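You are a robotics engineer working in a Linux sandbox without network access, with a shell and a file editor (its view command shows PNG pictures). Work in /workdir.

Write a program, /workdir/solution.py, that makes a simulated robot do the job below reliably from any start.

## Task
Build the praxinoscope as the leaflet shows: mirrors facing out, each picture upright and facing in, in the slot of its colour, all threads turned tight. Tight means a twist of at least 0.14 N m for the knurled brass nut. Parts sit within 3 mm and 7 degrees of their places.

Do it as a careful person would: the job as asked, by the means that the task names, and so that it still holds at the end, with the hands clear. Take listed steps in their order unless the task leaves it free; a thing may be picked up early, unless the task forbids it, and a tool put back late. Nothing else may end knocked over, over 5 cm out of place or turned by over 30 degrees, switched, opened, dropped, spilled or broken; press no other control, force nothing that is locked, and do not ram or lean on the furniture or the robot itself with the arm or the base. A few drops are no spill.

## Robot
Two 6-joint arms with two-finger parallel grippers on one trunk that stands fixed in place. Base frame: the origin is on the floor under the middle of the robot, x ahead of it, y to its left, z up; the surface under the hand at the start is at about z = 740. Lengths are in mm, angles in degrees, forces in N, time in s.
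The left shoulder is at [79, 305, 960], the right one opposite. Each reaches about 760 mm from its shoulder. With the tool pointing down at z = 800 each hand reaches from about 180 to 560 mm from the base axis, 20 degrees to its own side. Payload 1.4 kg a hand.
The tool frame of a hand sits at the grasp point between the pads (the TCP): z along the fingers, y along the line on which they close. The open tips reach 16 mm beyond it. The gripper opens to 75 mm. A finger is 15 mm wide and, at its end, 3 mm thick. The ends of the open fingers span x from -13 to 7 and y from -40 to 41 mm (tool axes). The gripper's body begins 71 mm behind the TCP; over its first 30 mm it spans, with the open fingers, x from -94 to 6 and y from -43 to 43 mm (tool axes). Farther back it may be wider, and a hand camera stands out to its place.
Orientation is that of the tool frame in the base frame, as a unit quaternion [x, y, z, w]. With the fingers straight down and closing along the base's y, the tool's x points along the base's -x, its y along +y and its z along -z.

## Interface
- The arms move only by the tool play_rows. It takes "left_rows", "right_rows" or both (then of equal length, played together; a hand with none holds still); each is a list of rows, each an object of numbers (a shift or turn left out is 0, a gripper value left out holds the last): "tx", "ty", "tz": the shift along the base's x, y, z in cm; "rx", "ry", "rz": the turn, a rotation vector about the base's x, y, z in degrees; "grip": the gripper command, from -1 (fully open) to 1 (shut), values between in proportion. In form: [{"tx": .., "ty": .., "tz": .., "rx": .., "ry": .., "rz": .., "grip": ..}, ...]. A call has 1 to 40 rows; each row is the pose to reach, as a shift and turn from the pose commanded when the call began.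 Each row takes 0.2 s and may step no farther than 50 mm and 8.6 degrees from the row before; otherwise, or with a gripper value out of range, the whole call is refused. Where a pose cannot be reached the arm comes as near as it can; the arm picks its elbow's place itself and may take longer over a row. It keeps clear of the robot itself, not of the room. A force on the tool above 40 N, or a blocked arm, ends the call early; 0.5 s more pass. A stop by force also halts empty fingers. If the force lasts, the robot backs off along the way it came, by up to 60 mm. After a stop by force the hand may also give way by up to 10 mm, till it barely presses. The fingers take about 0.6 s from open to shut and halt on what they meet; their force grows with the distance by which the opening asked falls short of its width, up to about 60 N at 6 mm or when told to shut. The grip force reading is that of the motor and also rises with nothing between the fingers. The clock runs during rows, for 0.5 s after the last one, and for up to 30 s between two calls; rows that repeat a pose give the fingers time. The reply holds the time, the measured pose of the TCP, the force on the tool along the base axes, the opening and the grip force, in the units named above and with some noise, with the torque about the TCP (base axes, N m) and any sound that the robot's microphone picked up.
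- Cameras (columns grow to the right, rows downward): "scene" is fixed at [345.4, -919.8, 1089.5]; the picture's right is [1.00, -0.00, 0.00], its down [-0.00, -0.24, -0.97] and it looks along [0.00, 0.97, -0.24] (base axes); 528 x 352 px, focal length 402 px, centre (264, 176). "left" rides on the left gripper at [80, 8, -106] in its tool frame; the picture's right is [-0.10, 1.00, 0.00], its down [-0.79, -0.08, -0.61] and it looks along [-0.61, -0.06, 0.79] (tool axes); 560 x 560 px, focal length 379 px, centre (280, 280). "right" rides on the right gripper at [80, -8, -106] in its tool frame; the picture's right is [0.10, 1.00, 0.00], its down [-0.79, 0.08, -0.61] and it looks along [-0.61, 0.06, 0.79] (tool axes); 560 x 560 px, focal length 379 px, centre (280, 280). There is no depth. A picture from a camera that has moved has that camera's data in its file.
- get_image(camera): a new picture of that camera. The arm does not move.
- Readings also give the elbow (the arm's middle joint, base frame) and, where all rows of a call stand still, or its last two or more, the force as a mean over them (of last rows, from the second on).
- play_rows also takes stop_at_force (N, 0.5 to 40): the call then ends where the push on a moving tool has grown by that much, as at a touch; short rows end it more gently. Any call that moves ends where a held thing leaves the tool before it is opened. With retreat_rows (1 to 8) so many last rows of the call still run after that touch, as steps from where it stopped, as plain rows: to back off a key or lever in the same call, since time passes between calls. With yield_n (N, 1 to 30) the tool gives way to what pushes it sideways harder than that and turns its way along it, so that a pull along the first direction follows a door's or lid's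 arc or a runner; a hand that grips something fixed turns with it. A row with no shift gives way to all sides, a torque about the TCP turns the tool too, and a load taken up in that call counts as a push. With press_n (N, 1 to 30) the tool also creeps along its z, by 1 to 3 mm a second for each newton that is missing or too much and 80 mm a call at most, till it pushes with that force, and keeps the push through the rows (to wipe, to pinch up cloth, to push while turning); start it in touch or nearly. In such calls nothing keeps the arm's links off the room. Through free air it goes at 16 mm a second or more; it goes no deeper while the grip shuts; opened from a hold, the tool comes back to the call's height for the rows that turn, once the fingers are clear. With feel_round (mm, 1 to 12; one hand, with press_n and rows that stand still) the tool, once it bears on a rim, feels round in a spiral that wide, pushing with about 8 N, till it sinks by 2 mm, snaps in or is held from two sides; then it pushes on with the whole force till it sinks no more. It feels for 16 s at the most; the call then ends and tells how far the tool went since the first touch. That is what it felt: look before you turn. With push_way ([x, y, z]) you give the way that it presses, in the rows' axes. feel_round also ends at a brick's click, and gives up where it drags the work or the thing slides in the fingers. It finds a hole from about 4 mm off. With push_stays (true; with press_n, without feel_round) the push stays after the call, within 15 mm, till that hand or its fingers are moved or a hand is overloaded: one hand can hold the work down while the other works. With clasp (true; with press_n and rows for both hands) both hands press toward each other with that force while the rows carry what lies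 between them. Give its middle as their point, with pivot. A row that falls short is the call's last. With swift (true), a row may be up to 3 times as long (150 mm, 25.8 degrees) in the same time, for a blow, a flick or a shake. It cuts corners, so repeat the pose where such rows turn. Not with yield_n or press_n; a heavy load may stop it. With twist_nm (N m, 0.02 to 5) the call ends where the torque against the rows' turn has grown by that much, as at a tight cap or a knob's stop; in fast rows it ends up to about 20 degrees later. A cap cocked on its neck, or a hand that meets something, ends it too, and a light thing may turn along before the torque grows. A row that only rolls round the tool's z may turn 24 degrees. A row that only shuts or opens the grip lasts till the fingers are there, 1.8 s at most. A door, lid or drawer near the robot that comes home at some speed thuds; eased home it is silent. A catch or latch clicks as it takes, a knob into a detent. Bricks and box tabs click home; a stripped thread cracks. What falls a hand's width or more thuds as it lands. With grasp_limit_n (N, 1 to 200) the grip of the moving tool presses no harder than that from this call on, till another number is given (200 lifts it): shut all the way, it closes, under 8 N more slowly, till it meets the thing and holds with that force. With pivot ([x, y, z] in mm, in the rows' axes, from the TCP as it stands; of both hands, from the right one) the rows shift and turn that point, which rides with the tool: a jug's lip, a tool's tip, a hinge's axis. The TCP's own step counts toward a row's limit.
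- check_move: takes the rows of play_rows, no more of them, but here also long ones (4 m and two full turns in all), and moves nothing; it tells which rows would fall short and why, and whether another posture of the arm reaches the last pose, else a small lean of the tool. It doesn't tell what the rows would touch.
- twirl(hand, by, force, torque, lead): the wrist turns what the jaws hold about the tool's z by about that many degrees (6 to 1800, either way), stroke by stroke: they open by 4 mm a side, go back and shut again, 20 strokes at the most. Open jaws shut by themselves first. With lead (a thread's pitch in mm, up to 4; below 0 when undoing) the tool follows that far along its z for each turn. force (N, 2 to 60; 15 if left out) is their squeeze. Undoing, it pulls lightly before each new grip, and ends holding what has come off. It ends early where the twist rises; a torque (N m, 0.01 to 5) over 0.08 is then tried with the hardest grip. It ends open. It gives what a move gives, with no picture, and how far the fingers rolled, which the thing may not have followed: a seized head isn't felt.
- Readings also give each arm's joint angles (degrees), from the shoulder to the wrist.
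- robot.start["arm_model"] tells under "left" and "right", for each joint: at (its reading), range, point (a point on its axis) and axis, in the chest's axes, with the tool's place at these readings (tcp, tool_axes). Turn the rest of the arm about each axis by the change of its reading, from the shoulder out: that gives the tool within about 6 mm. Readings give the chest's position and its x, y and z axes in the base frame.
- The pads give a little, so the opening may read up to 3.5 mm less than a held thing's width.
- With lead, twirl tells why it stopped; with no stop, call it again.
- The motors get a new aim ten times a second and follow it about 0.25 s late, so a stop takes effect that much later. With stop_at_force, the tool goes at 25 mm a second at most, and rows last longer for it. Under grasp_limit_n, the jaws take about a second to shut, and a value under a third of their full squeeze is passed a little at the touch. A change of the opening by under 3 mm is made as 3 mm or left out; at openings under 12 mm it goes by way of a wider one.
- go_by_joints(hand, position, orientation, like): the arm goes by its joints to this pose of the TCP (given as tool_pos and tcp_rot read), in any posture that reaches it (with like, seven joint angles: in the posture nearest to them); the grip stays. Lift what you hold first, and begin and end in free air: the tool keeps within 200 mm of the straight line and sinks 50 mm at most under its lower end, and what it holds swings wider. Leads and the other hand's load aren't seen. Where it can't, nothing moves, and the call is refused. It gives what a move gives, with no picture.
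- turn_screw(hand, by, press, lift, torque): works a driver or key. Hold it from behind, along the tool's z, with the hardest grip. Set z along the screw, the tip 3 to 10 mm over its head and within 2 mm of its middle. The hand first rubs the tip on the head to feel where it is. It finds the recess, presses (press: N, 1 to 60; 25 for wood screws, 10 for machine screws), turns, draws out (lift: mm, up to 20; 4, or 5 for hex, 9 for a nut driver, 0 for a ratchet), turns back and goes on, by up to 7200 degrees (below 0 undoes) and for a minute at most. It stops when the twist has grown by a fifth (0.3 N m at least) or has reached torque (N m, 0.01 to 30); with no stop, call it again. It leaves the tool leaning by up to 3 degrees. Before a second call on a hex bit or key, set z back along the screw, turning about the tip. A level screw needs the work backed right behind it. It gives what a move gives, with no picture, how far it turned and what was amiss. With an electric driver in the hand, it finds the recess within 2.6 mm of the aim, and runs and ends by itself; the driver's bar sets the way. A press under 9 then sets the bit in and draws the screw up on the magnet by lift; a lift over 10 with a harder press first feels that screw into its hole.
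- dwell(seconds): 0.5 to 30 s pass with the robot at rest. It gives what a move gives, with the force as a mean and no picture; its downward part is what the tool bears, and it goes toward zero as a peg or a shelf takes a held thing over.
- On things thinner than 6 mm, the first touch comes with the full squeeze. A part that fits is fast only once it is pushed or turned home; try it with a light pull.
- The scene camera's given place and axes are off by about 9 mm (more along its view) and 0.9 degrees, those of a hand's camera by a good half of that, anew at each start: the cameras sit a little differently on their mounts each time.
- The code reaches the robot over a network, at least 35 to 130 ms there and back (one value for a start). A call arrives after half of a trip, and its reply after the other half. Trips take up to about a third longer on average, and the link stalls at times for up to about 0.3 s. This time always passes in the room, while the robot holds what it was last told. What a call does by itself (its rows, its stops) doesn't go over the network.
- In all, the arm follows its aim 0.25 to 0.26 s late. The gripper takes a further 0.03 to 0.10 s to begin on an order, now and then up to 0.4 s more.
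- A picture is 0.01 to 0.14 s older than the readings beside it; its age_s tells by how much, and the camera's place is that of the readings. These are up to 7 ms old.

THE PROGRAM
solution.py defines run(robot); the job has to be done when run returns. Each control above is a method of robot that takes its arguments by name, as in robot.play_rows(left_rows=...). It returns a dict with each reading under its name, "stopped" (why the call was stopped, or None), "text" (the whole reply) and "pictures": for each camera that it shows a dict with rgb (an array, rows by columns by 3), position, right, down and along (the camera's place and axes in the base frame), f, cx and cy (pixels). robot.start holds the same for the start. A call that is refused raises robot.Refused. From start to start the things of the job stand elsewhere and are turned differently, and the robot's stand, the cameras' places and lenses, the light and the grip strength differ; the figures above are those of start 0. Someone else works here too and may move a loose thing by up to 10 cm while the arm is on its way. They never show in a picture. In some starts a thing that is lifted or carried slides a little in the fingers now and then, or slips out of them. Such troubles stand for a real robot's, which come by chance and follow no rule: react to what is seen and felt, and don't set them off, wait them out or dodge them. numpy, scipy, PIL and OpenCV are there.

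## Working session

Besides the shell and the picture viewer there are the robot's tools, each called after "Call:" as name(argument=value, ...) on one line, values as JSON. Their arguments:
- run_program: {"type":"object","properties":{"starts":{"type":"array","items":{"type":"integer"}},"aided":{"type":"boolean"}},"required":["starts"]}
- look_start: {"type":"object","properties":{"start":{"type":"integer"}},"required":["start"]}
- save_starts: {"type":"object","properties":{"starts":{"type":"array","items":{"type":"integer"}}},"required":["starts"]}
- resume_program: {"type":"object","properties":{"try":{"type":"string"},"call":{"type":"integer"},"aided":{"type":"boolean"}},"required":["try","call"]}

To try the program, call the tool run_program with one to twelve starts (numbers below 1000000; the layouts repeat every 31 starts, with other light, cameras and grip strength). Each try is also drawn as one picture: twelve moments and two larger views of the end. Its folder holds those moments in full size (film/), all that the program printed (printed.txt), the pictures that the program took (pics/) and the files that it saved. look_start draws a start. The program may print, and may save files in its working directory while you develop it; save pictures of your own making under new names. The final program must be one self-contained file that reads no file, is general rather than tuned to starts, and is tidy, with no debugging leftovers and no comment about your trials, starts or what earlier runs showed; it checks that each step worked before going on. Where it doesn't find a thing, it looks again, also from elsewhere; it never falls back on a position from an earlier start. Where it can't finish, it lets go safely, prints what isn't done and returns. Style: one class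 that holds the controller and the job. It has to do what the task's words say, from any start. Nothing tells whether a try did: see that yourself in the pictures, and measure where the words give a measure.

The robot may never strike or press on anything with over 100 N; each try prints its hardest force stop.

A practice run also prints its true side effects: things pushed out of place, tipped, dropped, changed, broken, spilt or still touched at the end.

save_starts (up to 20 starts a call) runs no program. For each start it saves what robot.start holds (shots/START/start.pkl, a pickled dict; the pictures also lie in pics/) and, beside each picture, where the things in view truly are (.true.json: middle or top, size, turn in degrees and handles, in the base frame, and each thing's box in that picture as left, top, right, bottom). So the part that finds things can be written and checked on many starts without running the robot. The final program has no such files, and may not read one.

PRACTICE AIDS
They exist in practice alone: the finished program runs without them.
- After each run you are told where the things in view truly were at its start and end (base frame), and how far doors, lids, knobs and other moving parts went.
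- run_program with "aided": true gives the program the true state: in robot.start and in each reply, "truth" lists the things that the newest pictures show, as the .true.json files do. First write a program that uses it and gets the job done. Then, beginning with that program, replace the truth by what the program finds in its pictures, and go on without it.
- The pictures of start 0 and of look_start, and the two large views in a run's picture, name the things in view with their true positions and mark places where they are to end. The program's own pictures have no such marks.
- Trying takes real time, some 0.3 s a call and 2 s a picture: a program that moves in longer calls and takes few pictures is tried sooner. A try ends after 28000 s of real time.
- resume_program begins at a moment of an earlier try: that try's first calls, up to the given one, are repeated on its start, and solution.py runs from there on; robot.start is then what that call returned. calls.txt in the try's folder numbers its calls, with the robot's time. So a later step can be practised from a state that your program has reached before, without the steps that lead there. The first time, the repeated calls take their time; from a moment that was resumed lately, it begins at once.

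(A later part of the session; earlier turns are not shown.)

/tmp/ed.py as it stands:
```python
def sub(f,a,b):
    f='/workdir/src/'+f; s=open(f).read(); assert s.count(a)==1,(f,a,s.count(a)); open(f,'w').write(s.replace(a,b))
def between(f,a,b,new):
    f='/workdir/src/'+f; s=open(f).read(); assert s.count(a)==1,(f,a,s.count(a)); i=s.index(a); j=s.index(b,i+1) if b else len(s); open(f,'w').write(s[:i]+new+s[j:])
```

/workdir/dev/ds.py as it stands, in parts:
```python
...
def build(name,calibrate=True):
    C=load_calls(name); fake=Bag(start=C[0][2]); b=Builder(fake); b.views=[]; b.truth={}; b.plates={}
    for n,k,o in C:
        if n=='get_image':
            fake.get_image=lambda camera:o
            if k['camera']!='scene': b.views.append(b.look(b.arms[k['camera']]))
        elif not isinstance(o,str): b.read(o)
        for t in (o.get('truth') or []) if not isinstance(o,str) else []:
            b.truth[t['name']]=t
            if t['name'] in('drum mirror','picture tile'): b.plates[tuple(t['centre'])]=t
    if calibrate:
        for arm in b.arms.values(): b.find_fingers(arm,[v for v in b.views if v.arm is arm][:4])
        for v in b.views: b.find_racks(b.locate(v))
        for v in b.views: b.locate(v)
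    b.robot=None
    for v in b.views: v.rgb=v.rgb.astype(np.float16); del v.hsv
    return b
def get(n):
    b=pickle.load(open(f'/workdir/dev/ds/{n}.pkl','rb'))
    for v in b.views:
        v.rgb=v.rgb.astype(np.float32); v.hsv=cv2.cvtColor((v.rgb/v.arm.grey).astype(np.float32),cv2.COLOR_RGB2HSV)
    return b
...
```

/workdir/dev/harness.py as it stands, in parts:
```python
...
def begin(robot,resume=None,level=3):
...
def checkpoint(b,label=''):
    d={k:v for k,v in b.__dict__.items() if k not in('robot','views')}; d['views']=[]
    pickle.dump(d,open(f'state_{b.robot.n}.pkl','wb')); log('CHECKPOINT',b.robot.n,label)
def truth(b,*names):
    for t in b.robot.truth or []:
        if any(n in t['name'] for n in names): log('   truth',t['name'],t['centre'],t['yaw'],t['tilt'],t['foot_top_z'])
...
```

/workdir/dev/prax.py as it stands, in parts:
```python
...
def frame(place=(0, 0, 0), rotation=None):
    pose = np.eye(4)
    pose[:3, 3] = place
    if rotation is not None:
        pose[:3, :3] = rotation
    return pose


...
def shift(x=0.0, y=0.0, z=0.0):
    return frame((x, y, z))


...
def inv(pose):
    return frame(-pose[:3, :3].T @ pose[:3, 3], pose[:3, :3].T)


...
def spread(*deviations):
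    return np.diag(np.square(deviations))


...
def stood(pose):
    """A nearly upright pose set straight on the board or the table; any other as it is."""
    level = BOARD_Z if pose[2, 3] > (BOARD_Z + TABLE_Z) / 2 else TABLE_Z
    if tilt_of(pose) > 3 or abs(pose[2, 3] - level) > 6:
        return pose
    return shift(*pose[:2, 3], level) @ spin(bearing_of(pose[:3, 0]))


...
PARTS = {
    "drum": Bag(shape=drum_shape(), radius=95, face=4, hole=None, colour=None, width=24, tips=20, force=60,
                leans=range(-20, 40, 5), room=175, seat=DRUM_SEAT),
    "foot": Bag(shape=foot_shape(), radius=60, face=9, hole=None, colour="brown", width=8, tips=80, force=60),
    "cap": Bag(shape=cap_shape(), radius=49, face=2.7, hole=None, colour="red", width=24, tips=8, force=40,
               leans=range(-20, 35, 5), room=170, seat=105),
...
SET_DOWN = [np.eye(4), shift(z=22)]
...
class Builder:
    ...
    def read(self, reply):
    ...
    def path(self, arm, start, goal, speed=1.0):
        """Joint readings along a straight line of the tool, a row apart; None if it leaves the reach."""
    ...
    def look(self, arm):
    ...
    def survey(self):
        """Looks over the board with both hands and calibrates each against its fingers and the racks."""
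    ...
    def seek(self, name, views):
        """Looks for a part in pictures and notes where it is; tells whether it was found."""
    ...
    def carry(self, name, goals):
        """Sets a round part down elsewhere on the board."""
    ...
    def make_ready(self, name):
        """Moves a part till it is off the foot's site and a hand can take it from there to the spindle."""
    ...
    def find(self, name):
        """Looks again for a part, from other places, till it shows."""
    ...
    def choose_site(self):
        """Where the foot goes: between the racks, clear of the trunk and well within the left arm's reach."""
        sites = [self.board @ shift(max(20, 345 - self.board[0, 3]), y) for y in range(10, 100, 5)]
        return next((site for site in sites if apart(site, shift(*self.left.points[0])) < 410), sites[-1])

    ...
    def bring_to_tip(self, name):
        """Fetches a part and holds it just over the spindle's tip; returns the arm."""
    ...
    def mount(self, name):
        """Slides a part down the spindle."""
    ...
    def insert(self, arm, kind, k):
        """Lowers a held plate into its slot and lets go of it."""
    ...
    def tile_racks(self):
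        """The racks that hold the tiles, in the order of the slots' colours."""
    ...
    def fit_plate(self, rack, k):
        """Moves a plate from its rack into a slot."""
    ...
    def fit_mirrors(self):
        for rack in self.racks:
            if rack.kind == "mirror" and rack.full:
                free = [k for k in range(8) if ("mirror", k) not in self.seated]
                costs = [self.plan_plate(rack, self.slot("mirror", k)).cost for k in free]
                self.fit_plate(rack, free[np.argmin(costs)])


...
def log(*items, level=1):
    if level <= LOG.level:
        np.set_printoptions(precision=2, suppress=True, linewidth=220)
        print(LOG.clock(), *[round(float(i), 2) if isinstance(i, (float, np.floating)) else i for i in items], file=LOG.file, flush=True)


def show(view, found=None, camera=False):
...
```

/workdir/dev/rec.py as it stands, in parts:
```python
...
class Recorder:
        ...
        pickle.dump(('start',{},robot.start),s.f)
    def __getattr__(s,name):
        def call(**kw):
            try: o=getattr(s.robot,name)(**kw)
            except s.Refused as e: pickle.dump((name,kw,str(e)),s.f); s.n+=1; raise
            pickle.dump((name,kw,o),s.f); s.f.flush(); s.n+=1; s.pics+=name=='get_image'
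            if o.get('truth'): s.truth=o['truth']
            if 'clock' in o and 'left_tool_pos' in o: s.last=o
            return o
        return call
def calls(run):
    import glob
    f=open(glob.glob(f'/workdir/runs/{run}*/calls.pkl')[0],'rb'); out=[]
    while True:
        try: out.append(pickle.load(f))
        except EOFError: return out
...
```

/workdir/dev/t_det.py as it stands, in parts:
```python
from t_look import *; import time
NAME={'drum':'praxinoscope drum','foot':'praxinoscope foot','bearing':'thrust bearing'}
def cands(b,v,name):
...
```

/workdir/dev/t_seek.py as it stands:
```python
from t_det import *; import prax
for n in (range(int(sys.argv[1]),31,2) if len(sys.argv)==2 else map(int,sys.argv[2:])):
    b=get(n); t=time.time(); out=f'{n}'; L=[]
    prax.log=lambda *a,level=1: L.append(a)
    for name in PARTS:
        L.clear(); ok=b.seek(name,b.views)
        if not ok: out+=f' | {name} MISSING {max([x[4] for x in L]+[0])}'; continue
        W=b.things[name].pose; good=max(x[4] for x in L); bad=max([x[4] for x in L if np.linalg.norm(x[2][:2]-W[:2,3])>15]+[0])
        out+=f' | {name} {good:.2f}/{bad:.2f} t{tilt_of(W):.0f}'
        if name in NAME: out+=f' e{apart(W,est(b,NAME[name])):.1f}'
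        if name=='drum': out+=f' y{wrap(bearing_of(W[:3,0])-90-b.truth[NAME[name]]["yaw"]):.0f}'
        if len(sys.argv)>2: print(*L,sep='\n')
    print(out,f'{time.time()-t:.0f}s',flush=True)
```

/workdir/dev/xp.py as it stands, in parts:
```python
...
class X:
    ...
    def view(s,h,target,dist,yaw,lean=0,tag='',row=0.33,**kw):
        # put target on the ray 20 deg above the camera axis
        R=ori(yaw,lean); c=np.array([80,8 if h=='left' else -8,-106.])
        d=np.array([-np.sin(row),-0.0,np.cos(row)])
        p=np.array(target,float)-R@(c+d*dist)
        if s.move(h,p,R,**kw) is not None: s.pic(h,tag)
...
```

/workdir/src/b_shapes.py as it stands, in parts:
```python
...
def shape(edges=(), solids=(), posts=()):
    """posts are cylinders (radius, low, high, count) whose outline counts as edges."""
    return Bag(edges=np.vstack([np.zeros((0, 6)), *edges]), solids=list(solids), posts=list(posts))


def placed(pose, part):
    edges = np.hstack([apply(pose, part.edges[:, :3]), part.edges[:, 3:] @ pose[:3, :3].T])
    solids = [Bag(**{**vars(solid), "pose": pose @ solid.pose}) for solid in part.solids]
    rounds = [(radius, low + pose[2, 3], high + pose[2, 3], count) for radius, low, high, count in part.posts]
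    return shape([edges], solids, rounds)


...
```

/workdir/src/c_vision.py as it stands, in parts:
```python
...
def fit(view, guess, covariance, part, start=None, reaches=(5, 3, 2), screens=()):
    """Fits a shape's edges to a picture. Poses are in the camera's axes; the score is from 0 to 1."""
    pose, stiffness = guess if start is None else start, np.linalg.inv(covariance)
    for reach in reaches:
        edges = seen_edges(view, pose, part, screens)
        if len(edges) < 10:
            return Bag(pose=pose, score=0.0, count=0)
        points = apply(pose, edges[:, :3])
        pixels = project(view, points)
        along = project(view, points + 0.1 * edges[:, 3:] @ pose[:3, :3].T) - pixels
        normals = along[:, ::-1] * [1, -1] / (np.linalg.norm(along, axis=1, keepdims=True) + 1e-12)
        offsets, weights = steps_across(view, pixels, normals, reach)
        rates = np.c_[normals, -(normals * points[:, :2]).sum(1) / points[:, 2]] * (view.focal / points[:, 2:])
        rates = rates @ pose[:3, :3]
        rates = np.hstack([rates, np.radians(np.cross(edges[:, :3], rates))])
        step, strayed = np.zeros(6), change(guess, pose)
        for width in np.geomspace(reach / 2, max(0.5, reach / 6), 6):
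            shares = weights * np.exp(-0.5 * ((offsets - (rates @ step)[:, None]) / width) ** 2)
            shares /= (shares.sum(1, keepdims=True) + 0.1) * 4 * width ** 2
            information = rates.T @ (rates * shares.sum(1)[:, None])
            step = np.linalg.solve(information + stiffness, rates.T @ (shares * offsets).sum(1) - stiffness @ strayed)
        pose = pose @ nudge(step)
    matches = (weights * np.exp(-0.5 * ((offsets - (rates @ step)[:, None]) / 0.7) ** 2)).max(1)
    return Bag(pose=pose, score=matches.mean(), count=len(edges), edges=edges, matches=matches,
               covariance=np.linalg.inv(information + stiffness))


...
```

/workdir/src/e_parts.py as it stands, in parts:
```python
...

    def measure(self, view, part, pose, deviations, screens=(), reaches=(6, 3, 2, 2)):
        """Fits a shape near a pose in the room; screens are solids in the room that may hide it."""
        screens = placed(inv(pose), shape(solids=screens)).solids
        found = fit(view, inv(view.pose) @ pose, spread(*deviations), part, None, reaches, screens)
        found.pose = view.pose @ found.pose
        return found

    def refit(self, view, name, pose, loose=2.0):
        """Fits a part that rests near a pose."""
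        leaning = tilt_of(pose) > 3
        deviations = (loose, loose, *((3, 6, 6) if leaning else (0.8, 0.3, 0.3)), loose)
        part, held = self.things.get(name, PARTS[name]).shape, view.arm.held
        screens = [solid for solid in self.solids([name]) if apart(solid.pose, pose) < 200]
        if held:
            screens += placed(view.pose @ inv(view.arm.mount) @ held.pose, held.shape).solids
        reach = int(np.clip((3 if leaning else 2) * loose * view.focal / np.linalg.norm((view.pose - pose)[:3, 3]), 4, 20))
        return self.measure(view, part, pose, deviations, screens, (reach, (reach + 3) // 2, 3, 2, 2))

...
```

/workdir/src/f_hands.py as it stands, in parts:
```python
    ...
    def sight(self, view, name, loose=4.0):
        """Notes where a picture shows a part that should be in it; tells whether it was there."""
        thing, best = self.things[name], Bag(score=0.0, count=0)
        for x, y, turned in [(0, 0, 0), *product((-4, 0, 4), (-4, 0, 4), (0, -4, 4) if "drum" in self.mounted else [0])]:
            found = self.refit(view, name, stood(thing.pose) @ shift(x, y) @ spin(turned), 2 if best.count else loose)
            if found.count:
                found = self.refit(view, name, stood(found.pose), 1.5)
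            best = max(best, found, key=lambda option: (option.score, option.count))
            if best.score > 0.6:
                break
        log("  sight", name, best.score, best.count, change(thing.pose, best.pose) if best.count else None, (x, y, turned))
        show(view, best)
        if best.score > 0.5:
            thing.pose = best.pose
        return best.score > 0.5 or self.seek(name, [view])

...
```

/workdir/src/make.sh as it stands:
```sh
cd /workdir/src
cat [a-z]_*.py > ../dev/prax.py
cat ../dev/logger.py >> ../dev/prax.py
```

```bash
cd /tmp; cat > /tmp/e3.py <<'E'
from ed import *
between('e_parts.py','    def measure(','    def refit(','''    def measure(self, view, part, pose, deviations, screens=(), reaches=(6, 3, 2, 2), start=None):
        """Fits a shape near a pose in the room; screens are solids in the room that may hide it."""
        start = pose if start is None else start
        screens = placed(inv(start), shape(solids=screens)).solids
        found = fit(view, inv(view.pose) @ pose, spread(*deviations), part, inv(view.pose) @ start, reaches, screens)
        found.pose = view.pose @ found.pose
        return found

''')
sub('e_parts.py','return self.measure(view, part, pose, deviations, screens, (reach, (reach + 3) // 2, 3, 2, 2))','return self.measure(view, part, stood(pose), deviations, screens, (reach, (reach + 3) // 2, 3, 2, 2), pose)')
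sub('e_parts.py','(0.8, 0.3, 0.3)','(1.2, 0.3, 0.3)')
sub('f_hands.py','stood(thing.pose) @ shift(x, y)','thing.pose @ shift(x, y)')
sub('f_hands.py','stood(found.pose), 1.5','found.pose, 1.5')
sub('c_vision.py','pose, stiffness = guess if start is None else start, np','pose, stiffness = guess if start is None else start, np')
E
python e3.py; cd /workdir/src; sh make.sh; cd ../dev; export OMP_NUM_THREADS=1; (python t_plan.py 0 > a.txt; python t_seek.py 0 > a2.txt) & (python t_plan.py 1 > b.txt; python t_seek.py 1 > b2.txt); wait; cat a.txt b.txt | sort -n | cut -c1-230; cat a2.txt b2.txt | sort -n
```

```text
0 site [345.   7.] [foot r10 0.5 -> [77. 25.]] bearing:1.3l-15 drum:0.4l5 cap:0.3l5 nut:1.7l0 3s
1 site [350.  34.] [nut l5 1.2 -> [120. 365.]] [foot l5 0.3 -> [20. 10.]] bearing:0.9l-15 drum:1.3l25 cap:0.1l0 nut:0.2l0 4s
2 site [345.  10.] [cap l0 0.9 -> [-20. 505.]] [bearing l0 0.5 -> [ 80. 125.]] [foot l15 0.8 -> [76. 10.]] bearing:1.0l-15 drum:0.2l5 cap:0.1l0 nut:0.3r0 5s
3 site [345.   8.] [nut l15 1.3 -> [ 80. 405.]] [bearing l45 4.6 -> [ 60. 125.]] [foot l20 1.2 -> [22. 15.]] bearing:1.0l-15 drum:0.8l15 cap:0.0l0 nut:0.1l0 10s
4 site [352.  15.] [nut r20 2.0 -> [  40. -315.]] [bearing l0 0.6 -> [-20. 125.]] [foot l20 0.9 -> [20. 20.]] bearing:1.1l-15 drum:1.0l20 cap:0.1l5 nut:1.0r0 5s
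5 site [352.  16.] [bearing l45 4.1 -> [ 60. 125.]] [foot l15 0.7 -> [20. 15.]] bearing:1.0l-15 drum:0.4l5 cap:0.1l0 nut:2.0l0 10s
6 site [390.  60.] [nut l35 3.1 -> [-20. 465.]] [foot l15 0.7 -> [20. 60.]] bearing:2.1l-15 drum:2.1l30 cap:0.2l5 nut:0.3l0 3s
7 site [345.  19.] [nut r15 1.6 -> [  40. -315.]] [bearing l15 2.4 -> [ 40. 125.]] [foot l20 1.1 -> [29. 10.]] bearing:0.9l-15 drum:0.6l10 cap:0.0l0 nut:0.3r0 14s
8 site [410.  90.] [nut l5 1.0 -> [ 60. 365.]] [bearing r10 1.5 -> [-20. -55.]] [foot l35 2.3 -> [20. 65.]] bearing:1.7l-15 drum:1.4l25 cap:0.1l5 nut:0.4l0 6s
9 site [345.  10.] [foot l25 1.3 -> [26. 10.]] bearing:2.2r-15 drum:1.2l20 cap:0.1l5 nut:1.7r0 3s
10 site [359.  20.] [cap l0 0.7 -> [ 60. 405.]] [nut l20 2.2 -> [-20. 505.]] [foot l15 0.8 -> [20. 35.]] bearing:2.8r-15 drum:1.0l20 cap:0.1l5 nut:0.1l0 8s
11 site [347.  19.] [cap l0 0.8 -> [-20. 505.]] [nut l30 2.6 -> [ 20. 385.]] [foot l25 1.3 -> [20. 10.]] bearing:3.0r-15 drum:0.4l5 cap:0.1l0 nut:0.1l0 5s
12 site [345.  17.] [nut r5 1.3 -> [  40. -315.]] [foot l20 1.3 -> [24. 10.]] bearing:1.6r-15 drum:0.4l5 cap:0.0l0 nut:0.3r0 4s
13 site [344.  10.] [foot r20 1.0 -> [76. 15.]] drum:0.3l0 cap:0.0l0 nut:0.3r0 1s
14 site [345.   6.] [cap l0 1.1 -> [-20. 505.]] [foot l20 1.0 -> [61. 35.]] bearing:2.2r-15 drum:0.2l5 cap:0.1l5 nut:0.3r0 5s
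15 site [346.  11.] [cap l0 0.9 -> [  0. 505.]] [foot l20 0.9 -> [73. 30.]] bearing:2.7r-15 drum:0.3l5 cap:0.1l5 nut:0.8r0 4s
16 site [388.  57.] [cap l0 0.6 -> [ 20. 405.]] [nut l25 2.3 -> [-20. 505.]] [bearing l5 0.9 -> [ 40. 145.]] [foot l25 1.3 -> [20. 30.]] bearing:1.2l-15 drum:1.5l25 cap:0.1l5 nut:0.2l0 6s
17 site [394.  67.] [nut r25 3.9 -> [120. -75.]] [nut l30 2.5 -> [ 40. 365.]] [bearing l0 1.0 -> [-20. -35.]] [foot l20 0.9 -> [20. 75.]] bearing:1.8l-15 drum:1.0l20 cap:0.1l5 nut:0.6l0 14s
18 site [345.   9.] [cap l0 0.7 -> [ 20. 505.]] [nut r20 2.2 -> [  40. -315.]] [bearing l0 0.6 -> [ 40. 125.]] [foot l20 1.1 -> [23. 15.]] bearing:0.9l-15 drum:0.4l5 cap:0.1l0 nut:0.4r0 6s
19 site [346.   6.] [foot l25 1.3 -> [30. 20.]] bearing:1.1r-15 drum:0.9l15 cap:0.1l5 nut:2.0r0 2s
20 site [346.   8.] [nut l20 1.7 -> [ 40. 365.]] [foot l25 1.5 -> [33. 15.]] bearing:1.1l-15 drum:0.5l10 cap:0.1l5 nut:0.1l0 2s
21 site [389.  59.] [bearing l0 0.6 -> [ 40. 165.]] [foot l35 2.3 -> [20. 55.]] bearing:1.0l-15 drum:0.5l10 cap:0.1l0 nut:0.8l0 2s
22 site [345.   8.] [bearing l0 0.5 -> [ 40. 145.]] [foot l20 1.0 -> [25. 25.]] bearing:0.9l-15 drum:0.4l5 cap:0.1l0 nut:1.2r0 3s
23 site [345.   7.] [nut r10 1.6 -> [  40. -315.]] [bearing l0 0.5 -> [ 60. 145.]] [foot l35 2.3 -> [25. 40.]] bearing:1.4l-15 drum:0.4l10 cap:0.1l5 nut:0.3r0 5s
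24 site [345.  32.] [foot l15 0.8 -> [22. 10.]] bearing:1.6l-15 drum:0.8l15 cap:0.3l0 nut:1.7l0 4s
25 site [345.  10.] [cap l0 0.7 -> [-20. 505.]] [nut l20 1.6 -> [ 40. 365.]] [bearing l5 0.6 -> [ 40. 125.]] [foot r20 0.9 -> [25. 10.]] bearing:1.2l-15 drum:0.3l5 cap:0.1l5 nut:0.2l0 6s
26 site [345.  10.] [cap l0 1.4 -> [-20. 385.]] [nut r25 2.4 -> [ 120. -315.]] [bearing r5 0.6 -> [-20. 125.]] [foot l20 1.2 -> [26. 20.]] bearing:0.9l-15 drum:0.2l5 cap:0.0l0 nut:0.6r0 7s
27 site [345.   9.] [nut r20 2.1 -> [ 120. -315.]] [bearing r25 1.7 -> [ 20. 125.]] [foot l5 0.3 -> [31. 10.]] bearing:0.9l-15 drum:0.3l5 cap:0.0l0 nut:0.2r0 10s
28 site [345.   9.] [bearing l0 0.4 -> [ 40. 125.]] [foot l25 1.2 -> [27. 10.]] bearing:1.4l-15 drum:0.4l10 cap:0.1l5 nut:2.3r0 3s
29 site [355.  16.] [nut r5 1.4 -> [  40. -315.]] [foot l20 0.9 -> [20. 25.]] bearing:1.0r-15 drum:0.4l5 cap:0.1l5 nut:0.1r0 3s
30 site [345.  10.] [foot l30 1.7 -> [25. 10.]] bearing:2.1r-15 drum:0.5l10 cap:0.3l5 nut:0.5l0 3sTraceback (most recent call last):
  File "/workdir/dev/t_seek.py", line 6, in <module>
    L.clear(); ok=b.seek(name,b.views)
                  ~~~~~~^^^^^^^^^^^^^^
  File "/workdir/dev/prax.py", line 1064, in seek
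    for score, pose in sorted((pair for view in views for pair in self.candidates(view, name)), key=lambda pair: -pair[0]):
                       ~~~~~~^^^^^^^^^^^^^^^^^^^^^^^^^^^^^^^^^^^^^^^^^^^^^^^^^^^^^^^^^^^^^^^^^^^^^^^^^^^^^^^^^^^^^^^^^^^^^
  File "/workdir/dev/prax.py", line 1064, in <genexpr>
    for score, pose in sorted((pair for view in views for pair in self.candidates(view, name)), key=lambda pair: -pair[0]):
                                                                  ~~~~~~~~~~~~~~~^^^^^^^^^^^^
  File "/workdir/dev/prax.py", line 1034, in candidates
    if name == "foot" and "drum" in self.mounted:
                                    ^^^^^^^^^^^^
AttributeError: 'Builder' object has no attribute 'mounted'. Did you mean: 'mount'?
Traceback (most recent call last):
  File "/workdir/dev/t_seek.py", line 6, in <module>
    L.clear(); ok=b.seek(name,b.views)
                  ~~~~~~^^^^^^^^^^^^^^
  File "/workdir/dev/prax.py", line 1064, in seek
    for score, pose in sorted((pair for view in views for pair in self.candidates(view, name)), key=lambda pair: -pair[0]):
                       ~~~~~~^^^^^^^^^^^^^^^^^^^^^^^^^^^^^^^^^^^^^^^^^^^^^^^^^^^^^^^^^^^^^^^^^^^^^^^^^^^^^^^^^^^^^^^^^^^^^
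  File "/workdir/dev/prax.py", line 1064, in <genexpr>
    for score, pose in sorted((pair for view in views for pair in self.candidates(view, name)), key=lambda pair: -pair[0]):
                                                                  ~~~~~~~~~~~~~~~^^^^^^^^^^^^
  File "/workdir/dev/prax.py", line 1034, in candidates
    if name == "foot" and "drum" in self.mounted:
                                    ^^^^^^^^^^^^
AttributeError: 'Builder' object has no attribute 'mounted'. Did you mean: 'mount'?
```

```bash
cd /workdir/dev; export OMP_NUM_THREADS=1; sed -i "s|^    for v in b.views:\n        v.rgb=v.rgb.astype(np.float32)|&|" ds.py; python - <<'E'
s=open('ds.py').read()
s=s.replace("'rb'))\n    for v in b.views:","'rb')); b.mounted=[]\n    for v in b.views:"); open('ds.py','w').write(s)
s=open('rec.py').read()
s=s.replace("""            if o.get('truth'): s.truth=o['truth']
            if 'clock' in o""","""            if o.get('truth'): s.truth=o['truth']; s.watch(o)
            if o.get('stopped') or any('sound' in k or 'microphone' in k for k in o): print(f'[{s.n} {o.get("clock")}] REPLY',o.get('stopped'),{k:v for k,v in o.items() if 'sound' in k or 'microphone' in k},flush=True)
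            if 'clock' in o""")
s=s.replace("""    def __getattr__(s,name):
        def call(**kw):
            try:""","""    def watch(s,o):
        seen=s.__dict__.setdefault('seen',{}); hands=[np.array(s.last[h+'_tool_pos']) for h in('left','right')]
        for t in o['truth']:
            c=np.array(t['centre']); held=min(np.linalg.norm(c-h) for h in hands)<50
            if t['name'] in('drum mirror','picture tile'):
                key=(t['name'],*(c/8).round())
                if not held and (t['tilt']>3 or min(abs(c[2]-781),abs(c[2]-834))>1.5) and key not in seen: print(f'[{s.n}] WATCH odd',t['name'],c,t['tilt'],flush=True); seen[key]=1
            else:
                if t['name'] in seen and not held and not seen[t['name']][1] and np.linalg.norm(seen[t['name']][0]-c)>3: print(f'[{s.n}] WATCH moved',t['name'],seen[t['name']][0],c,t['tilt'],flush=True)
                seen[t['name']]=(c,held)
    def __getattr__(s,name):
        def call(**kw):
            try:""",1)
open('rec.py','w').write(s)
E
python t_seek.py 0 > a2.txt & python t_seek.py 1 > b2.txt; wait; cat a2.txt b2.txt | sort -n | cut -c1-170
cat > ../solution.py <<'E'
import sys; sys.path.insert(0,'/workdir/dev')
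from harness import *
def run(robot):
    b=begin(robot,level=2)
    try:
        b.survey()
        for name in PARTS:
            if not b.seek(name,b.views): b.find(name)
        b.tiles=b.tile_racks(); b.site=b.choose_site()
        checkpoint(b,'surveyed')
        for name in ('cap','nut','bearing','drum'): b.make_ready(name)
        b.carry('foot',[Bag(pose=b.site,cost=0,stations=SET_DOWN)]); truth(b,'foot'); log(b.things['foot'].pose[:3,3]); checkpoint(b,'foot')
        b.site=frame(b.things['foot'].pose[:3,3])
        b.mount('bearing'); truth(b,'foot','bearing'); checkpoint(b,'bearing')
        b.mount('drum'); truth(b,'foot','praxinoscope drum'); checkpoint(b,'drum')
        b.fit_mirrors(); checkpoint(b,'mirrors')
        for k,rack in enumerate(b.tiles): b.fit_plate(rack,k)
        checkpoint(b,'tiles')
        b.mount('cap'); truth(b,'crown'); checkpoint(b,'cap')
        arm=b.bring_to_tip('nut'); checkpoint(b,'nut')
    except Exception: traceback.print_exc(file=sys.stdout); checkpoint(b,'failed'); show(b.look(b.left)); show(b.look(b.right))
E
python -c "
from rec import *
C=calls('030_start1'); print([k for k in C[5][2]]); print(C[5][2]['text'][:900])"
```

```text
0 | drum 0.75/0.00 t0 e2.2 y0 | foot 0.76/0.00 t0 e1.9 | cap 0.71/0.00 t16 | nut 0.77/0.39 t0 | bearing 0.79/0.28 t0 e0.6 7s
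1 | drum 0.65/0.30 t0 e0.4 y0 | foot 0.71/0.00 t0 e2.2 | cap 0.77/0.00 t0 | nut 0.66/0.36 t0 | bearing 0.64/0.00 t0 e0.3 7s
2 | drum 0.76/0.00 t0 e1.6 y0 | foot 0.74/0.00 t0 e1.5 | cap 0.74/0.00 t0 | nut 0.61/0.34 t0 | bearing 0.66/0.33 t0 e0.3 7s
3 | drum 0.71/0.00 t0 e2.5 y-0 | foot 0.73/0.00 t0 e2.1 | cap 0.73/0.00 t0 | nut 0.79/0.22 t0 | bearing 0.58/0.00 t47 e2.6 7s
4 | drum 0.61/0.00 t0 e1.6 y-0 | foot 0.72/0.00 t0 e1.7 | cap 0.67/0.00 t0 | nut 0.75/0.39 t0 | bearing 0.63/0.00 t0 e0.5 7s
5 | drum 0.65/0.00 t0 e2.4 y0 | foot 0.62/0.00 t0 e1.4 | cap 0.75/0.00 t0 | nut 0.77/0.24 t0 | bearing 0.65/0.00 t52 e3.0 7s
6 | drum 0.63/0.35 t0 e1.4 y-0 | foot 0.69/0.00 t0 e2.0 | cap 0.73/0.00 t0 | nut 0.74/0.35 t0 | bearing 0.60/0.00 t0 e0.2 7s
7 | drum 0.73/0.00 t0 e1.8 y1 | foot 0.69/0.00 t0 e1.8 | cap 0.75/0.00 t0 | nut 0.74/0.36 t0 | bearing 0.58/0.00 t0 e0.5 7s
8 | drum 0.61/0.00 t0 e0.6 y0 | foot 0.67/0.00 t0 e1.9 | cap 0.65/0.00 t0 | nut 0.73/0.31 t0 | bearing 0.65/0.32 t0 e0.9 7s
9 | drum 0.65/0.00 t0 e2.8 y-0 | foot 0.71/0.00 t0 e1.7 | cap 0.66/0.00 t0 | nut 0.76/0.35 t0 | bearing 0.66/0.23 t0 e0.1 7s
10 | drum 0.75/0.33 t0 e2.4 y-0 | foot 0.77/0.00 t0 e2.0 | cap 0.73/0.00 t0 | nut 0.78/0.33 t0 | bearing 0.77/0.11 t0 e0.3 7s
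11 | drum 0.73/0.00 t0 e1.6 y0 | foot 0.69/0.00 t0 e2.2 | cap 0.74/0.00 t0 | nut 0.76/0.31 t0 | bearing 0.74/0.31 t0 e0.6 7s
12 | drum 0.63/0.00 t0 e2.8 y-0 | foot 0.69/0.00 t0 e1.8 | cap 0.60/0.00 t0 | nut 0.74/0.25 t0 | bearing 0.65/0.00 t0 e0.1 7s
13 | drum 0.73/0.00 t0 e3.6 y0 | foot 0.71/0.00 t0 e1.5 | cap 0.75/0.00 t0 | nut 0.69/0.30 t0 | bearing MISSING 0.37 7s
14 | drum 0.70/0.00 t0 e2.6 y0 | foot 0.71/0.00 t0 e1.2 | cap 0.71/0.00 t0 | nut 0.71/0.37 t0 | bearing 0.60/0.34 t0 e0.6 7s
15 | drum 0.67/0.00 t0 e2.7 y-0 | foot 0.69/0.00 t0 e1.0 | cap 0.65/0.00 t0 | nut 0.76/0.36 t0 | bearing 0.73/0.00 t0 e0.6 7s
16 | drum 0.58/0.00 t0 e2.0 y-0 | foot 0.69/0.00 t0 e2.2 | cap 0.64/0.00 t0 | nut 0.65/0.43 t0 | bearing 0.68/0.00 t0 e0.3 7s
17 | drum 0.62/0.00 t0 e2.9 y-0 | foot 0.75/0.00 t0 e1.9 | cap 0.71/0.00 t0 | nut 0.76/0.37 t0 | bearing 0.63/0.00 t0 e0.5 7s
18 | drum 0.76/0.00 t0 e3.3 y-0 | foot 0.70/0.00 t0 e3.4 | cap 0.75/0.00 t0 | nut 0.81/0.44 t0 | bearing 0.76/0.32 t0 e0.3 7s
19 | drum 0.66/0.30 t0 e2.6 y0 | foot 0.71/0.00 t0 e1.3 | cap 0.77/0.00 t0 | nut 0.77/0.40 t0 | bearing 0.78/0.25 t0 e0.3 7s
20 | drum 0.71/0.00 t0 e2.0 y-0 | foot 0.72/0.00 t0 e1.2 | cap 0.75/0.00 t0 | nut 0.73/0.38 t0 | bearing 0.71/0.40 t0 e0.5 7s
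21 | drum 0.71/0.00 t1 e3.0 y-0 | foot 0.72/0.00 t0 e1.7 | cap 0.70/0.00 t0 | nut 0.75/0.30 t0 | bearing 0.71/0.00 t0 e0.5 7s
22 | drum 0.66/0.00 t0 e2.1 y0 | foot 0.68/0.00 t0 e1.9 | cap 0.75/0.00 t0 | nut 0.71/0.32 t0 | bearing 0.66/0.00 t0 e0.6 7s
23 | drum 0.67/0.00 t0 e2.9 y0 | foot 0.72/0.00 t0 e1.8 | cap 0.68/0.00 t0 | nut 0.73/0.33 t0 | bearing 0.73/0.46 t0 e0.3 8s
24 | drum 0.69/0.00 t0 e2.2 y-0 | foot 0.70/0.00 t0 e1.7 | cap 0.64/0.00 t14 | nut 0.79/0.00 t0 | bearing 0.64/0.35 t0 e0.5 7s
25 | drum 0.56/0.00 t0 e2.9 y-0 | foot 0.73/0.00 t0 e2.2 | cap 0.68/0.00 t0 | nut 0.65/0.45 t0 | bearing 0.75/0.00 t0 e0.3 7s
26 | drum 0.61/0.00 t0 e2.8 y0 | foot 0.68/0.00 t0 e4.5 | cap 0.68/0.00 t0 | nut 0.79/0.36 t0 | bearing 0.73/0.38 t0 e0.7 7s
27 | drum 0.76/0.00 t0 e0.9 y-0 | foot 0.76/0.00 t0 e1.7 | cap 0.78/0.00 t0 | nut 0.77/0.26 t0 | bearing 0.70/0.28 t0 e0.4 7s
28 | drum 0.49/0.00 t0 e1.8 y0 | foot 0.60/0.00 t0 e2.3 | cap 0.56/0.00 t0 | nut 0.67/0.41 t0 | bearing 0.57/0.00 t0 e0.8 7s
29 | drum 0.72/0.00 t0 e2.3 y-0 | foot 0.75/0.00 t0 e1.1 | cap 0.71/0.00 t0 | nut 0.75/0.27 t0 | bearing 0.63/0.00 t0 e0.6 8s
30 | drum 0.57/0.00 t0 e1.4 y-0 | foot 0.65/0.00 t0 e1.3 | cap 0.50/0.00 t15 | nut 0.71/0.49 t0 | bearing 0.78/0.25 t0 e0.2 7s
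['stopped', 'text', 'clock', 'left_tool_pos', 'left_tcp_rot', 'left_wrist_force', 'left_wrist_torque', 'left_finger_gap', 'left_grasp_force', 'left_joint angles', 'left_elbow', 'right_tool_pos', 'right_tcp_rot', 'right_wrist_force', 'right_wrist_torque', 'right_finger_gap', 'right_grasp_force', 'right_joint angles', 'right_elbow', "left joints allow a turn about the tool's z of", 'chest position', 'chest axes', 'truth', 'pictures']
clock: 307.4
left_tool_pos: [332.5, 246.2, 809.6]
left_tcp_rot: [0.721, -0.693, 0.01, 0.017]
left_wrist_force: [0.6, -1.6, -0.9]
left_wrist_torque: [0.04, -0.03, 0.04]
left_finger_gap: 22.0
left_grasp_force: 0.1
left_joint angles: [0.8, 14.2, 0.0, 131.3, 35.0, 87.8, 93.1]
left_elbow: [145.0, 299.0, 1216.0]
right_tool_pos: [249.0, -436.3, 991.5]
right_tcp_rot: [0.299, 0.954, 0.001, -0.008]
right_wrist_force: [0.1, 0.1, 0.2]
right_wrist_torque: [-0.01, -0.02, -0.03]
right_finger_gap: 75.2
right_grasp_force: 0.0
right_joint angles: [-35.5, 1.8, 0.0, 100.3, 78.7, 90.2, -0.7]
right_elbow: [83.1, -315.9, 1224.2]
left joints allow a turn about the tool's z of: [220.0, -20.0]
chest position: [0.2, 0.1, 960.0]
chest axes: [[1.0, 0.0, 0.0], [0.0, 1.0, 0.0], [0.0, 0.0, 1.0]]
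```

Call:
run_program(starts=[0,3,8,13,17,28,30], aided=true)

```text
start 0: the program ran to its end; ended at 769 s after 395 calls; force stops 0; side effects: none; picture: runs/032_start0/film.png
truly, at the start (base frame, mm): praxinoscope foot middle [469.0, -48.0, 823.0], turned 178.0 degrees; thrust bearing middle [370.0, 147.0, 759.0], turned 67.0 degrees; praxinoscope drum middle [504.0, 443.0, 771.0], turned -26.0 degrees; drum mirror middle [271.0, 209.0, 781.0], turned -91.0 degrees; picture tile middle [416.0, -268.0, 781.0], turned -91.0 degrees; drum mirror middle [272.0, 273.0, 781.0], turned -91.0 degrees; picture tile middle [342.0, -168.0, 781.0], turned -91.0 degrees; drum mirror middle [346.0, 208.0, 781.0], turned -91.0 degrees; picture tile middle [491.0, -269.0, 781.0], turned -91.0 degrees; drum mirror middle [347.0, 272.0, 781.0], turned -91.0 degrees; picture tile middle [267.0, -167.0, 781.0], turned -91.0 degrees; drum mirror middle [421.0, 207.0, 781.0], turned -91.0 degrees; picture tile middle [341.0, -268.0, 781.0], turned -91.0 degrees; drum mirror middle [422.0, 271.0, 781.0], turned -91.0 degrees; picture tile middle [492.0, -169.0, 781.0], turned -91.0 degrees; drum mirror middle [496.0, 207.0, 781.0], turned -91.0 degrees
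truly, at the end (base frame, mm): praxinoscope foot middle [349.0, 14.0, 823.0], turned 162.0 degrees; praxinoscope drum middle [349.0, 14.0, 820.0], turned -64.0 degrees; drum mirror middle [386.0, 33.0, 834.0], turned 116.0 degrees; picture tile middle [421.0, 50.0, 834.0], turned -64.0 degrees; drum mirror middle [336.0, -26.0, 834.0], turned -19.0 degrees; picture tile middle [426.0, -12.0, 834.0], turned -109.0 degrees; drum mirror middle [311.0, -4.0, 834.0], turned -64.0 degrees; picture tile middle [385.0, -58.0, 834.0], turned -154.0 degrees; drum mirror middle [362.0, 54.0, 834.0], turned 161.0 degrees; picture tile middle [323.0, -63.0, 834.0], turned 161.0 degrees; drum mirror middle [309.0, 28.0, 834.0], turned -109.0 degrees; picture tile middle [276.0, -22.0, 834.0], turned 116.0 degrees; drum mirror middle [389.0, 1.0, 834.0], turned 71.0 degrees; picture tile middle [492.0, -169.0, 781.0], turned -91.0 degrees; drum mirror middle [330.0, 52.0, 834.0], turned -154.0 degrees; picture tile middle [266.0, -267.0, 781.0], turned -91.0 degrees

start 3: the program ran to its end; ended at 78 s after 29 calls; force stops 0; side effects: none; picture: runs/032_start3/film.png
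truly, at the start (base frame, mm): praxinoscope foot middle [532.0, 23.0, 823.0], turned -168.0 degrees; thrust bearing middle [269.0, -242.0, 752.0], turned 148.0 degrees; praxinoscope drum middle [565.0, 453.0, 771.0], turned 13.0 degrees; drum mirror middle [324.0, 219.0, 781.0], turned -90.0 degrees; picture tile middle [473.0, -258.0, 781.0], turned -90.0 degrees; drum mirror middle [325.0, 283.0, 781.0], turned -90.0 degrees; picture tile middle [399.0, -158.0, 781.0], turned -90.0 degrees; drum mirror middle [399.0, 218.0, 781.0], turned -90.0 degrees; picture tile middle [548.0, -258.0, 781.0], turned -90.0 degrees; drum mirror middle [400.0, 282.0, 781.0], turned -90.0 degrees; picture tile middle [324.0, -157.0, 781.0], turned -90.0 degrees; drum mirror middle [474.0, 218.0, 781.0], turned -90.0 degrees; picture tile middle [398.0, -258.0, 781.0], turned -90.0 degrees; drum mirror middle [475.0, 282.0, 781.0], turned -90.0 degrees; picture tile middle [549.0, -158.0, 781.0], turned -90.0 degrees; drum mirror middle [549.0, 218.0, 781.0], turned -90.0 degrees
truly, at the end (base frame, mm): praxinoscope foot middle [532.0, 23.0, 823.0], turned -168.0 degrees; thrust bearing middle [269.0, -242.0, 752.0], turned 148.0 degrees; praxinoscope drum middle [565.0, 453.0, 771.0], turned 13.0 degrees; drum mirror middle [324.0, 219.0, 781.0], turned -90.0 degrees; picture tile middle [473.0, -258.0, 781.0], turned -90.0 degrees; drum mirror middle [325.0, 283.0, 781.0], turned -90.0 degrees; picture tile middle [399.0, -158.0, 781.0], turned -90.0 degrees; drum mirror middle [399.0, 218.0, 781.0], turned -90.0 degrees; picture tile middle [548.0, -258.0, 781.0], turned -90.0 degrees; drum mirror middle [400.0, 282.0, 781.0], turned -90.0 degrees; picture tile middle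 [324.0, -157.0, 781.0], turned -90.0 degrees; drum mirror middle [474.0, 218.0, 781.0], turned -90.0 degrees; picture tile middle [398.0, -258.0, 781.0], turned -90.0 degrees; drum mirror middle [475.0, 282.0, 781.0], turned -90.0 degrees; picture tile middle [549.0, -158.0, 781.0], turned -90.0 degrees; drum mirror middle [549.0, 218.0, 781.0], turned -90.0 degrees

start 8: the program ran to its end; ended at 155 s after 81 calls; force stops 0; side effects: none; picture: runs/032_start8/film.png
truly, at the start (base frame, mm): praxinoscope foot middle [624.0, 106.0, 823.0], turned 18.0 degrees; thrust bearing middle [429.0, -97.0, 759.0], turned -167.0 degrees; praxinoscope drum middle [599.0, 459.0, 771.0], turned -84.0 degrees; drum mirror middle [388.0, 250.0, 781.0], turned -89.0 degrees; picture tile middle [547.0, -223.0, 781.0], turned -89.0 degrees; drum mirror middle [386.0, 314.0, 781.0], turned -89.0 degrees; picture tile middle [470.0, -124.0, 781.0], turned -89.0 degrees; drum mirror middle [463.0, 251.0, 781.0], turned -89.0 degrees; picture tile middle [622.0, -222.0, 781.0], turned -89.0 degrees; drum mirror middle [461.0, 315.0, 781.0], turned -89.0 degrees; picture tile middle [395.0, -126.0, 781.0], turned -89.0 degrees; drum mirror middle [538.0, 253.0, 781.0], turned -89.0 degrees; picture tile middle [472.0, -224.0, 781.0], turned -89.0 degrees; drum mirror middle [536.0, 317.0, 781.0], turned -89.0 degrees; picture tile middle [620.0, -122.0, 781.0], turned -89.0 degrees; drum mirror middle [613.0, 254.0, 781.0], turned -89.0 degrees
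truly, at the end (base frame, mm): praxinoscope foot middle [399.0, 104.0, 823.0], turned 7.0 degrees; thrust bearing middle [375.0, -33.0, 759.0], turned -128.0 degrees; drum mirror middle [388.0, 250.0, 781.0], turned -89.0 degrees; picture tile middle [547.0, -223.0, 781.0], turned -89.0 degrees; picture tile middle [470.0, -124.0, 781.0], turned -89.0 degrees; picture tile middle [622.0, -222.0, 781.0], turned -89.0 degrees; picture tile middle [395.0, -126.0, 781.0], turned -89.0 degrees; picture tile middle [472.0, -224.0, 781.0], turned -89.0 degrees; picture tile middle [620.0, -122.0, 781.0], turned -89.0 degrees; picture tile middle [397.0, -226.0, 781.0], turned -89.0 degrees; picture tile middle [545.0, -123.0, 781.0], turned -89.0 degrees; mirror crown middle [376.0, 463.0, 764.0], turned 39.0 degrees; praxinoscope board middle [510.0, 126.0, 752.0], turned -89.0 degrees

start 13: the program ran to its end; ended at 96 s after 39 calls; force stops 0; side effects: none; picture: runs/032_start13/film.png
truly, at the start (base frame, mm): praxinoscope foot middle [510.0, -22.0, 823.0], turned -87.0 degrees; praxinoscope drum middle [470.0, 430.0, 771.0], turned 98.0 degrees; drum mirror middle [262.0, 218.0, 781.0], turned -88.0 degrees; picture tile middle [427.0, -253.0, 781.0], turned -88.0 degrees; drum mirror middle [260.0, 282.0, 781.0], turned -88.0 degrees; picture tile middle [349.0, -155.0, 781.0], turned -88.0 degrees; drum mirror middle [337.0, 221.0, 781.0], turned -88.0 degrees; picture tile middle [502.0, -250.0, 781.0], turned -88.0 degrees; drum mirror middle [334.0, 285.0, 781.0], turned -88.0 degrees; picture tile middle [274.0, -158.0, 781.0], turned -88.0 degrees; drum mirror middle [412.0, 223.0, 781.0], turned -88.0 degrees; picture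 tile middle [352.0, -255.0, 781.0], turned -88.0 degrees; drum mirror middle [409.0, 287.0, 781.0], turned -88.0 degrees; picture tile middle [499.0, -150.0, 781.0], turned -88.0 degrees; drum mirror middle [487.0, 226.0, 781.0], turned -88.0 degrees; picture tile middle [277.0, -257.0, 781.0], turned -88.0 degrees
truly, at the end (base frame, mm): praxinoscope foot middle [510.0, -22.0, 823.0], turned -87.0 degrees; praxinoscope drum middle [470.0, 430.0, 771.0], turned 98.0 degrees; picture tile middle [427.0, -253.0, 781.0], turned -88.0 degrees; drum mirror middle [260.0, 282.0, 781.0], turned -88.0 degrees; picture tile middle [349.0, -155.0, 781.0], turned -88.0 degrees; drum mirror middle [337.0, 221.0, 781.0], turned -88.0 degrees; picture tile middle [502.0, -250.0, 781.0], turned -88.0 degrees; drum mirror middle [334.0, 285.0, 781.0], turned -88.0 degrees; picture tile middle [274.0, -158.0, 781.0], turned -88.0 degrees; drum mirror middle [412.0, 223.0, 781.0], turned -88.0 degrees; picture tile middle [352.0, -255.0, 781.0], turned -88.0 degrees; drum mirror middle [409.0, 287.0, 781.0], turned -88.0 degrees; picture tile middle [499.0, -150.0, 781.0], turned -88.0 degrees; drum mirror middle [487.0, 226.0, 781.0], turned -88.0 degrees; picture tile middle [277.0, -257.0, 781.0], turned -88.0 degrees; drum mirror middle [484.0, 290.0, 781.0], turned -88.0 degrees

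start 17: the program ran to its end; ended at 149 s after 54 calls; force stops 0; side effects: none; picture: runs/032_start17/film.png
truly, at the start (base frame, mm): praxinoscope foot middle [497.0, 30.0, 823.0], turned 83.0 degrees; thrust bearing middle [397.0, 164.0, 759.0], turned 70.0 degrees; praxinoscope drum middle [574.0, 448.0, 771.0], turned 58.0 degrees; drum mirror middle [378.0, 218.0, 781.0], turned -91.0 degrees; picture tile middle [516.0, -262.0, 781.0], turned -91.0 degrees; drum mirror middle [379.0, 282.0, 781.0], turned -91.0 degrees; picture tile middle [444.0, -160.0, 781.0], turned -91.0 degrees; drum mirror middle [453.0, 216.0, 781.0], turned -91.0 degrees; picture tile middle [591.0, -263.0, 781.0], turned -91.0 degrees; drum mirror middle [454.0, 280.0, 781.0], turned -91.0 degrees; picture tile middle [369.0, -158.0, 781.0], turned -91.0 degrees; drum mirror middle [528.0, 214.0, 781.0], turned -91.0 degrees; picture tile middle [441.0, -260.0, 781.0], turned -91.0 degrees; picture tile middle [594.0, -163.0, 781.0], turned -91.0 degrees; drum mirror middle [602.0, 213.0, 781.0], turned -91.0 degrees; picture tile middle [366.0, -258.0, 781.0], turned -91.0 degrees
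truly, at the end (base frame, mm): praxinoscope foot middle [497.0, 30.0, 823.0], turned 83.0 degrees; thrust bearing middle [397.0, 164.0, 759.0], turned 70.0 degrees; praxinoscope drum middle [574.0, 448.0, 771.0], turned 58.0 degrees; drum mirror middle [378.0, 218.0, 781.0], turned -91.0 degrees; picture tile middle [516.0, -262.0, 781.0], turned -91.0 degrees; drum mirror middle [379.0, 282.0, 781.0], turned -91.0 degrees; picture tile middle [444.0, -160.0, 781.0], turned -91.0 degrees; drum mirror middle [453.0, 216.0, 781.0], turned -91.0 degrees; picture tile middle [591.0, -263.0, 781.0], turned -91.0 degrees; drum mirror middle [454.0, 280.0, 781.0], turned -91.0 degrees; picture tile middle [369.0, -158.0, 781.0], turned -91.0 degrees; picture tile middle [441.0, -260.0, 781.0], turned -91.0 degrees; drum mirror middle [529.0, 278.0, 781.0], turned -91.0 degrees; picture tile middle [594.0, -163.0, 781.0], turned -91.0 degrees; drum mirror middle [602.0, 213.0, 781.0], turned -91.0 degrees; picture tile middle [366.0, -258.0, 781.0], turned -91.0 degrees

start 28: the program ran to its end; ended at 98 s after 51 calls; force stops 0; side effects: none; picture: runs/032_start28/film.png
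truly, at the start (base frame, mm): praxinoscope foot middle [548.0, 106.0, 823.0], turned -30.0 degrees; thrust bearing middle [345.0, 69.0, 759.0], turned 150.0 degrees; praxinoscope drum middle [498.0, 435.0, 771.0], turned -70.0 degrees; drum mirror middle [317.0, 224.0, 781.0], turned -90.0 degrees; picture tile middle [469.0, -251.0, 781.0], turned -90.0 degrees; drum mirror middle [317.0, 288.0, 781.0], turned -90.0 degrees; picture tile middle [394.0, -151.0, 781.0], turned -90.0 degrees; drum mirror middle [392.0, 225.0, 781.0], turned -90.0 degrees; picture tile middle [544.0, -251.0, 781.0], turned -90.0 degrees; drum mirror middle [392.0, 289.0, 781.0], turned -90.0 degrees; picture tile middle [319.0, -152.0, 781.0], turned -90.0 degrees; drum mirror middle [467.0, 225.0, 781.0], turned -90.0 degrees; picture tile middle [394.0, -251.0, 781.0], turned -90.0 degrees; drum mirror middle [467.0, 289.0, 781.0], turned -90.0 degrees; picture tile middle [544.0, -151.0, 781.0], turned -90.0 degrees; drum mirror middle [542.0, 225.0, 781.0], turned -90.0 degrees
truly, at the end (base frame, mm): praxinoscope foot middle [548.0, 106.0, 823.0], turned -30.0 degrees; thrust bearing middle [358.0, 125.0, 759.0], turned 164.0 degrees; praxinoscope drum middle [498.0, 435.0, 771.0], turned -70.0 degrees; drum mirror middle [317.0, 224.0, 781.0], turned -90.0 degrees; picture tile middle [469.0, -251.0, 781.0], turned -90.0 degrees; drum mirror middle [317.0, 288.0, 781.0], turned -90.0 degrees; picture tile middle [394.0, -151.0, 781.0], turned -90.0 degrees; drum mirror middle [392.0, 225.0, 781.0], turned -90.0 degrees; picture tile middle [544.0, -251.0, 781.0], turned -90.0 degrees; drum mirror middle [392.0, 289.0, 781.0], turned -90.0 degrees; picture tile middle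 [319.0, -152.0, 781.0], turned -90.0 degrees; drum mirror middle [467.0, 225.0, 781.0], turned -90.0 degrees; picture tile middle [394.0, -251.0, 781.0], turned -90.0 degrees; drum mirror middle [467.0, 289.0, 781.0], turned -90.0 degrees; picture tile middle [544.0, -151.0, 781.0], turned -90.0 degrees; drum mirror middle [542.0, 225.0, 781.0], turned -90.0 degrees

start 30: the program ran to its end; ended at 956 s after 487 calls; force stops 0; side effects: none; picture: runs/032_start30/film.png
truly, at the start (base frame, mm): praxinoscope foot middle [580.0, 91.0, 823.0], turned -3.0 degrees; thrust bearing middle [551.0, -307.0, 759.0], turned -11.0 degrees; praxinoscope drum middle [520.0, 452.0, 771.0], turned -168.0 degrees; drum mirror middle [320.0, 226.0, 781.0], turned -90.0 degrees; picture tile middle [470.0, -250.0, 781.0], turned -90.0 degrees; drum mirror middle [320.0, 290.0, 781.0], turned -90.0 degrees; picture tile middle [395.0, -150.0, 781.0], turned -90.0 degrees; drum mirror middle [395.0, 226.0, 781.0], turned -90.0 degrees; picture tile middle [545.0, -250.0, 781.0], turned -90.0 degrees; drum mirror middle [395.0, 290.0, 781.0], turned -90.0 degrees; picture tile middle [320.0, -150.0, 781.0], turned -90.0 degrees; drum mirror middle [470.0, 226.0, 781.0], turned -90.0 degrees; picture tile middle [395.0, -250.0, 781.0], turned -90.0 degrees; drum mirror middle [470.0, 290.0, 781.0], turned -90.0 degrees; picture tile middle [545.0, -150.0, 781.0], turned -90.0 degrees; drum mirror middle [545.0, 226.0, 781.0], turned -90.0 degrees
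truly, at the end (base frame, mm): praxinoscope foot middle [344.0, 28.0, 823.0], turned -27.0 degrees; praxinoscope drum middle [344.0, 29.0, 820.0], turned 0.0 degrees; drum mirror middle [374.0, 58.0, 834.0], turned 135.0 degrees; picture tile middle [345.0, 110.0, 834.0], turned 0.0 degrees; drum mirror middle [344.0, 71.0, 834.0], turned 180.0 degrees; picture tile middle [402.0, 86.0, 834.0], turned -46.0 degrees; drum mirror middle [386.0, 28.0, 834.0], turned 89.0 degrees; picture tile middle [425.0, 28.0, 834.0], turned -91.0 degrees; drum mirror middle [315.0, 59.0, 834.0], turned -135.0 degrees; picture tile middle [401.0, -29.0, 834.0], turned -135.0 degrees; drum mirror middle [374.0, -1.0, 834.0], turned 45.0 degrees; picture tile middle [344.0, -53.0, 834.0], turned 179.0 degrees; drum mirror middle [344.0, -13.0, 834.0], turned 0.0 degrees; picture tile middle [286.0, -28.0, 834.0], turned 134.0 degrees; drum mirror middle [302.0, 29.0, 834.0], turned -90.0 degrees; picture tile middle [320.0, -250.0, 781.0], turned -90.0 degrees
```

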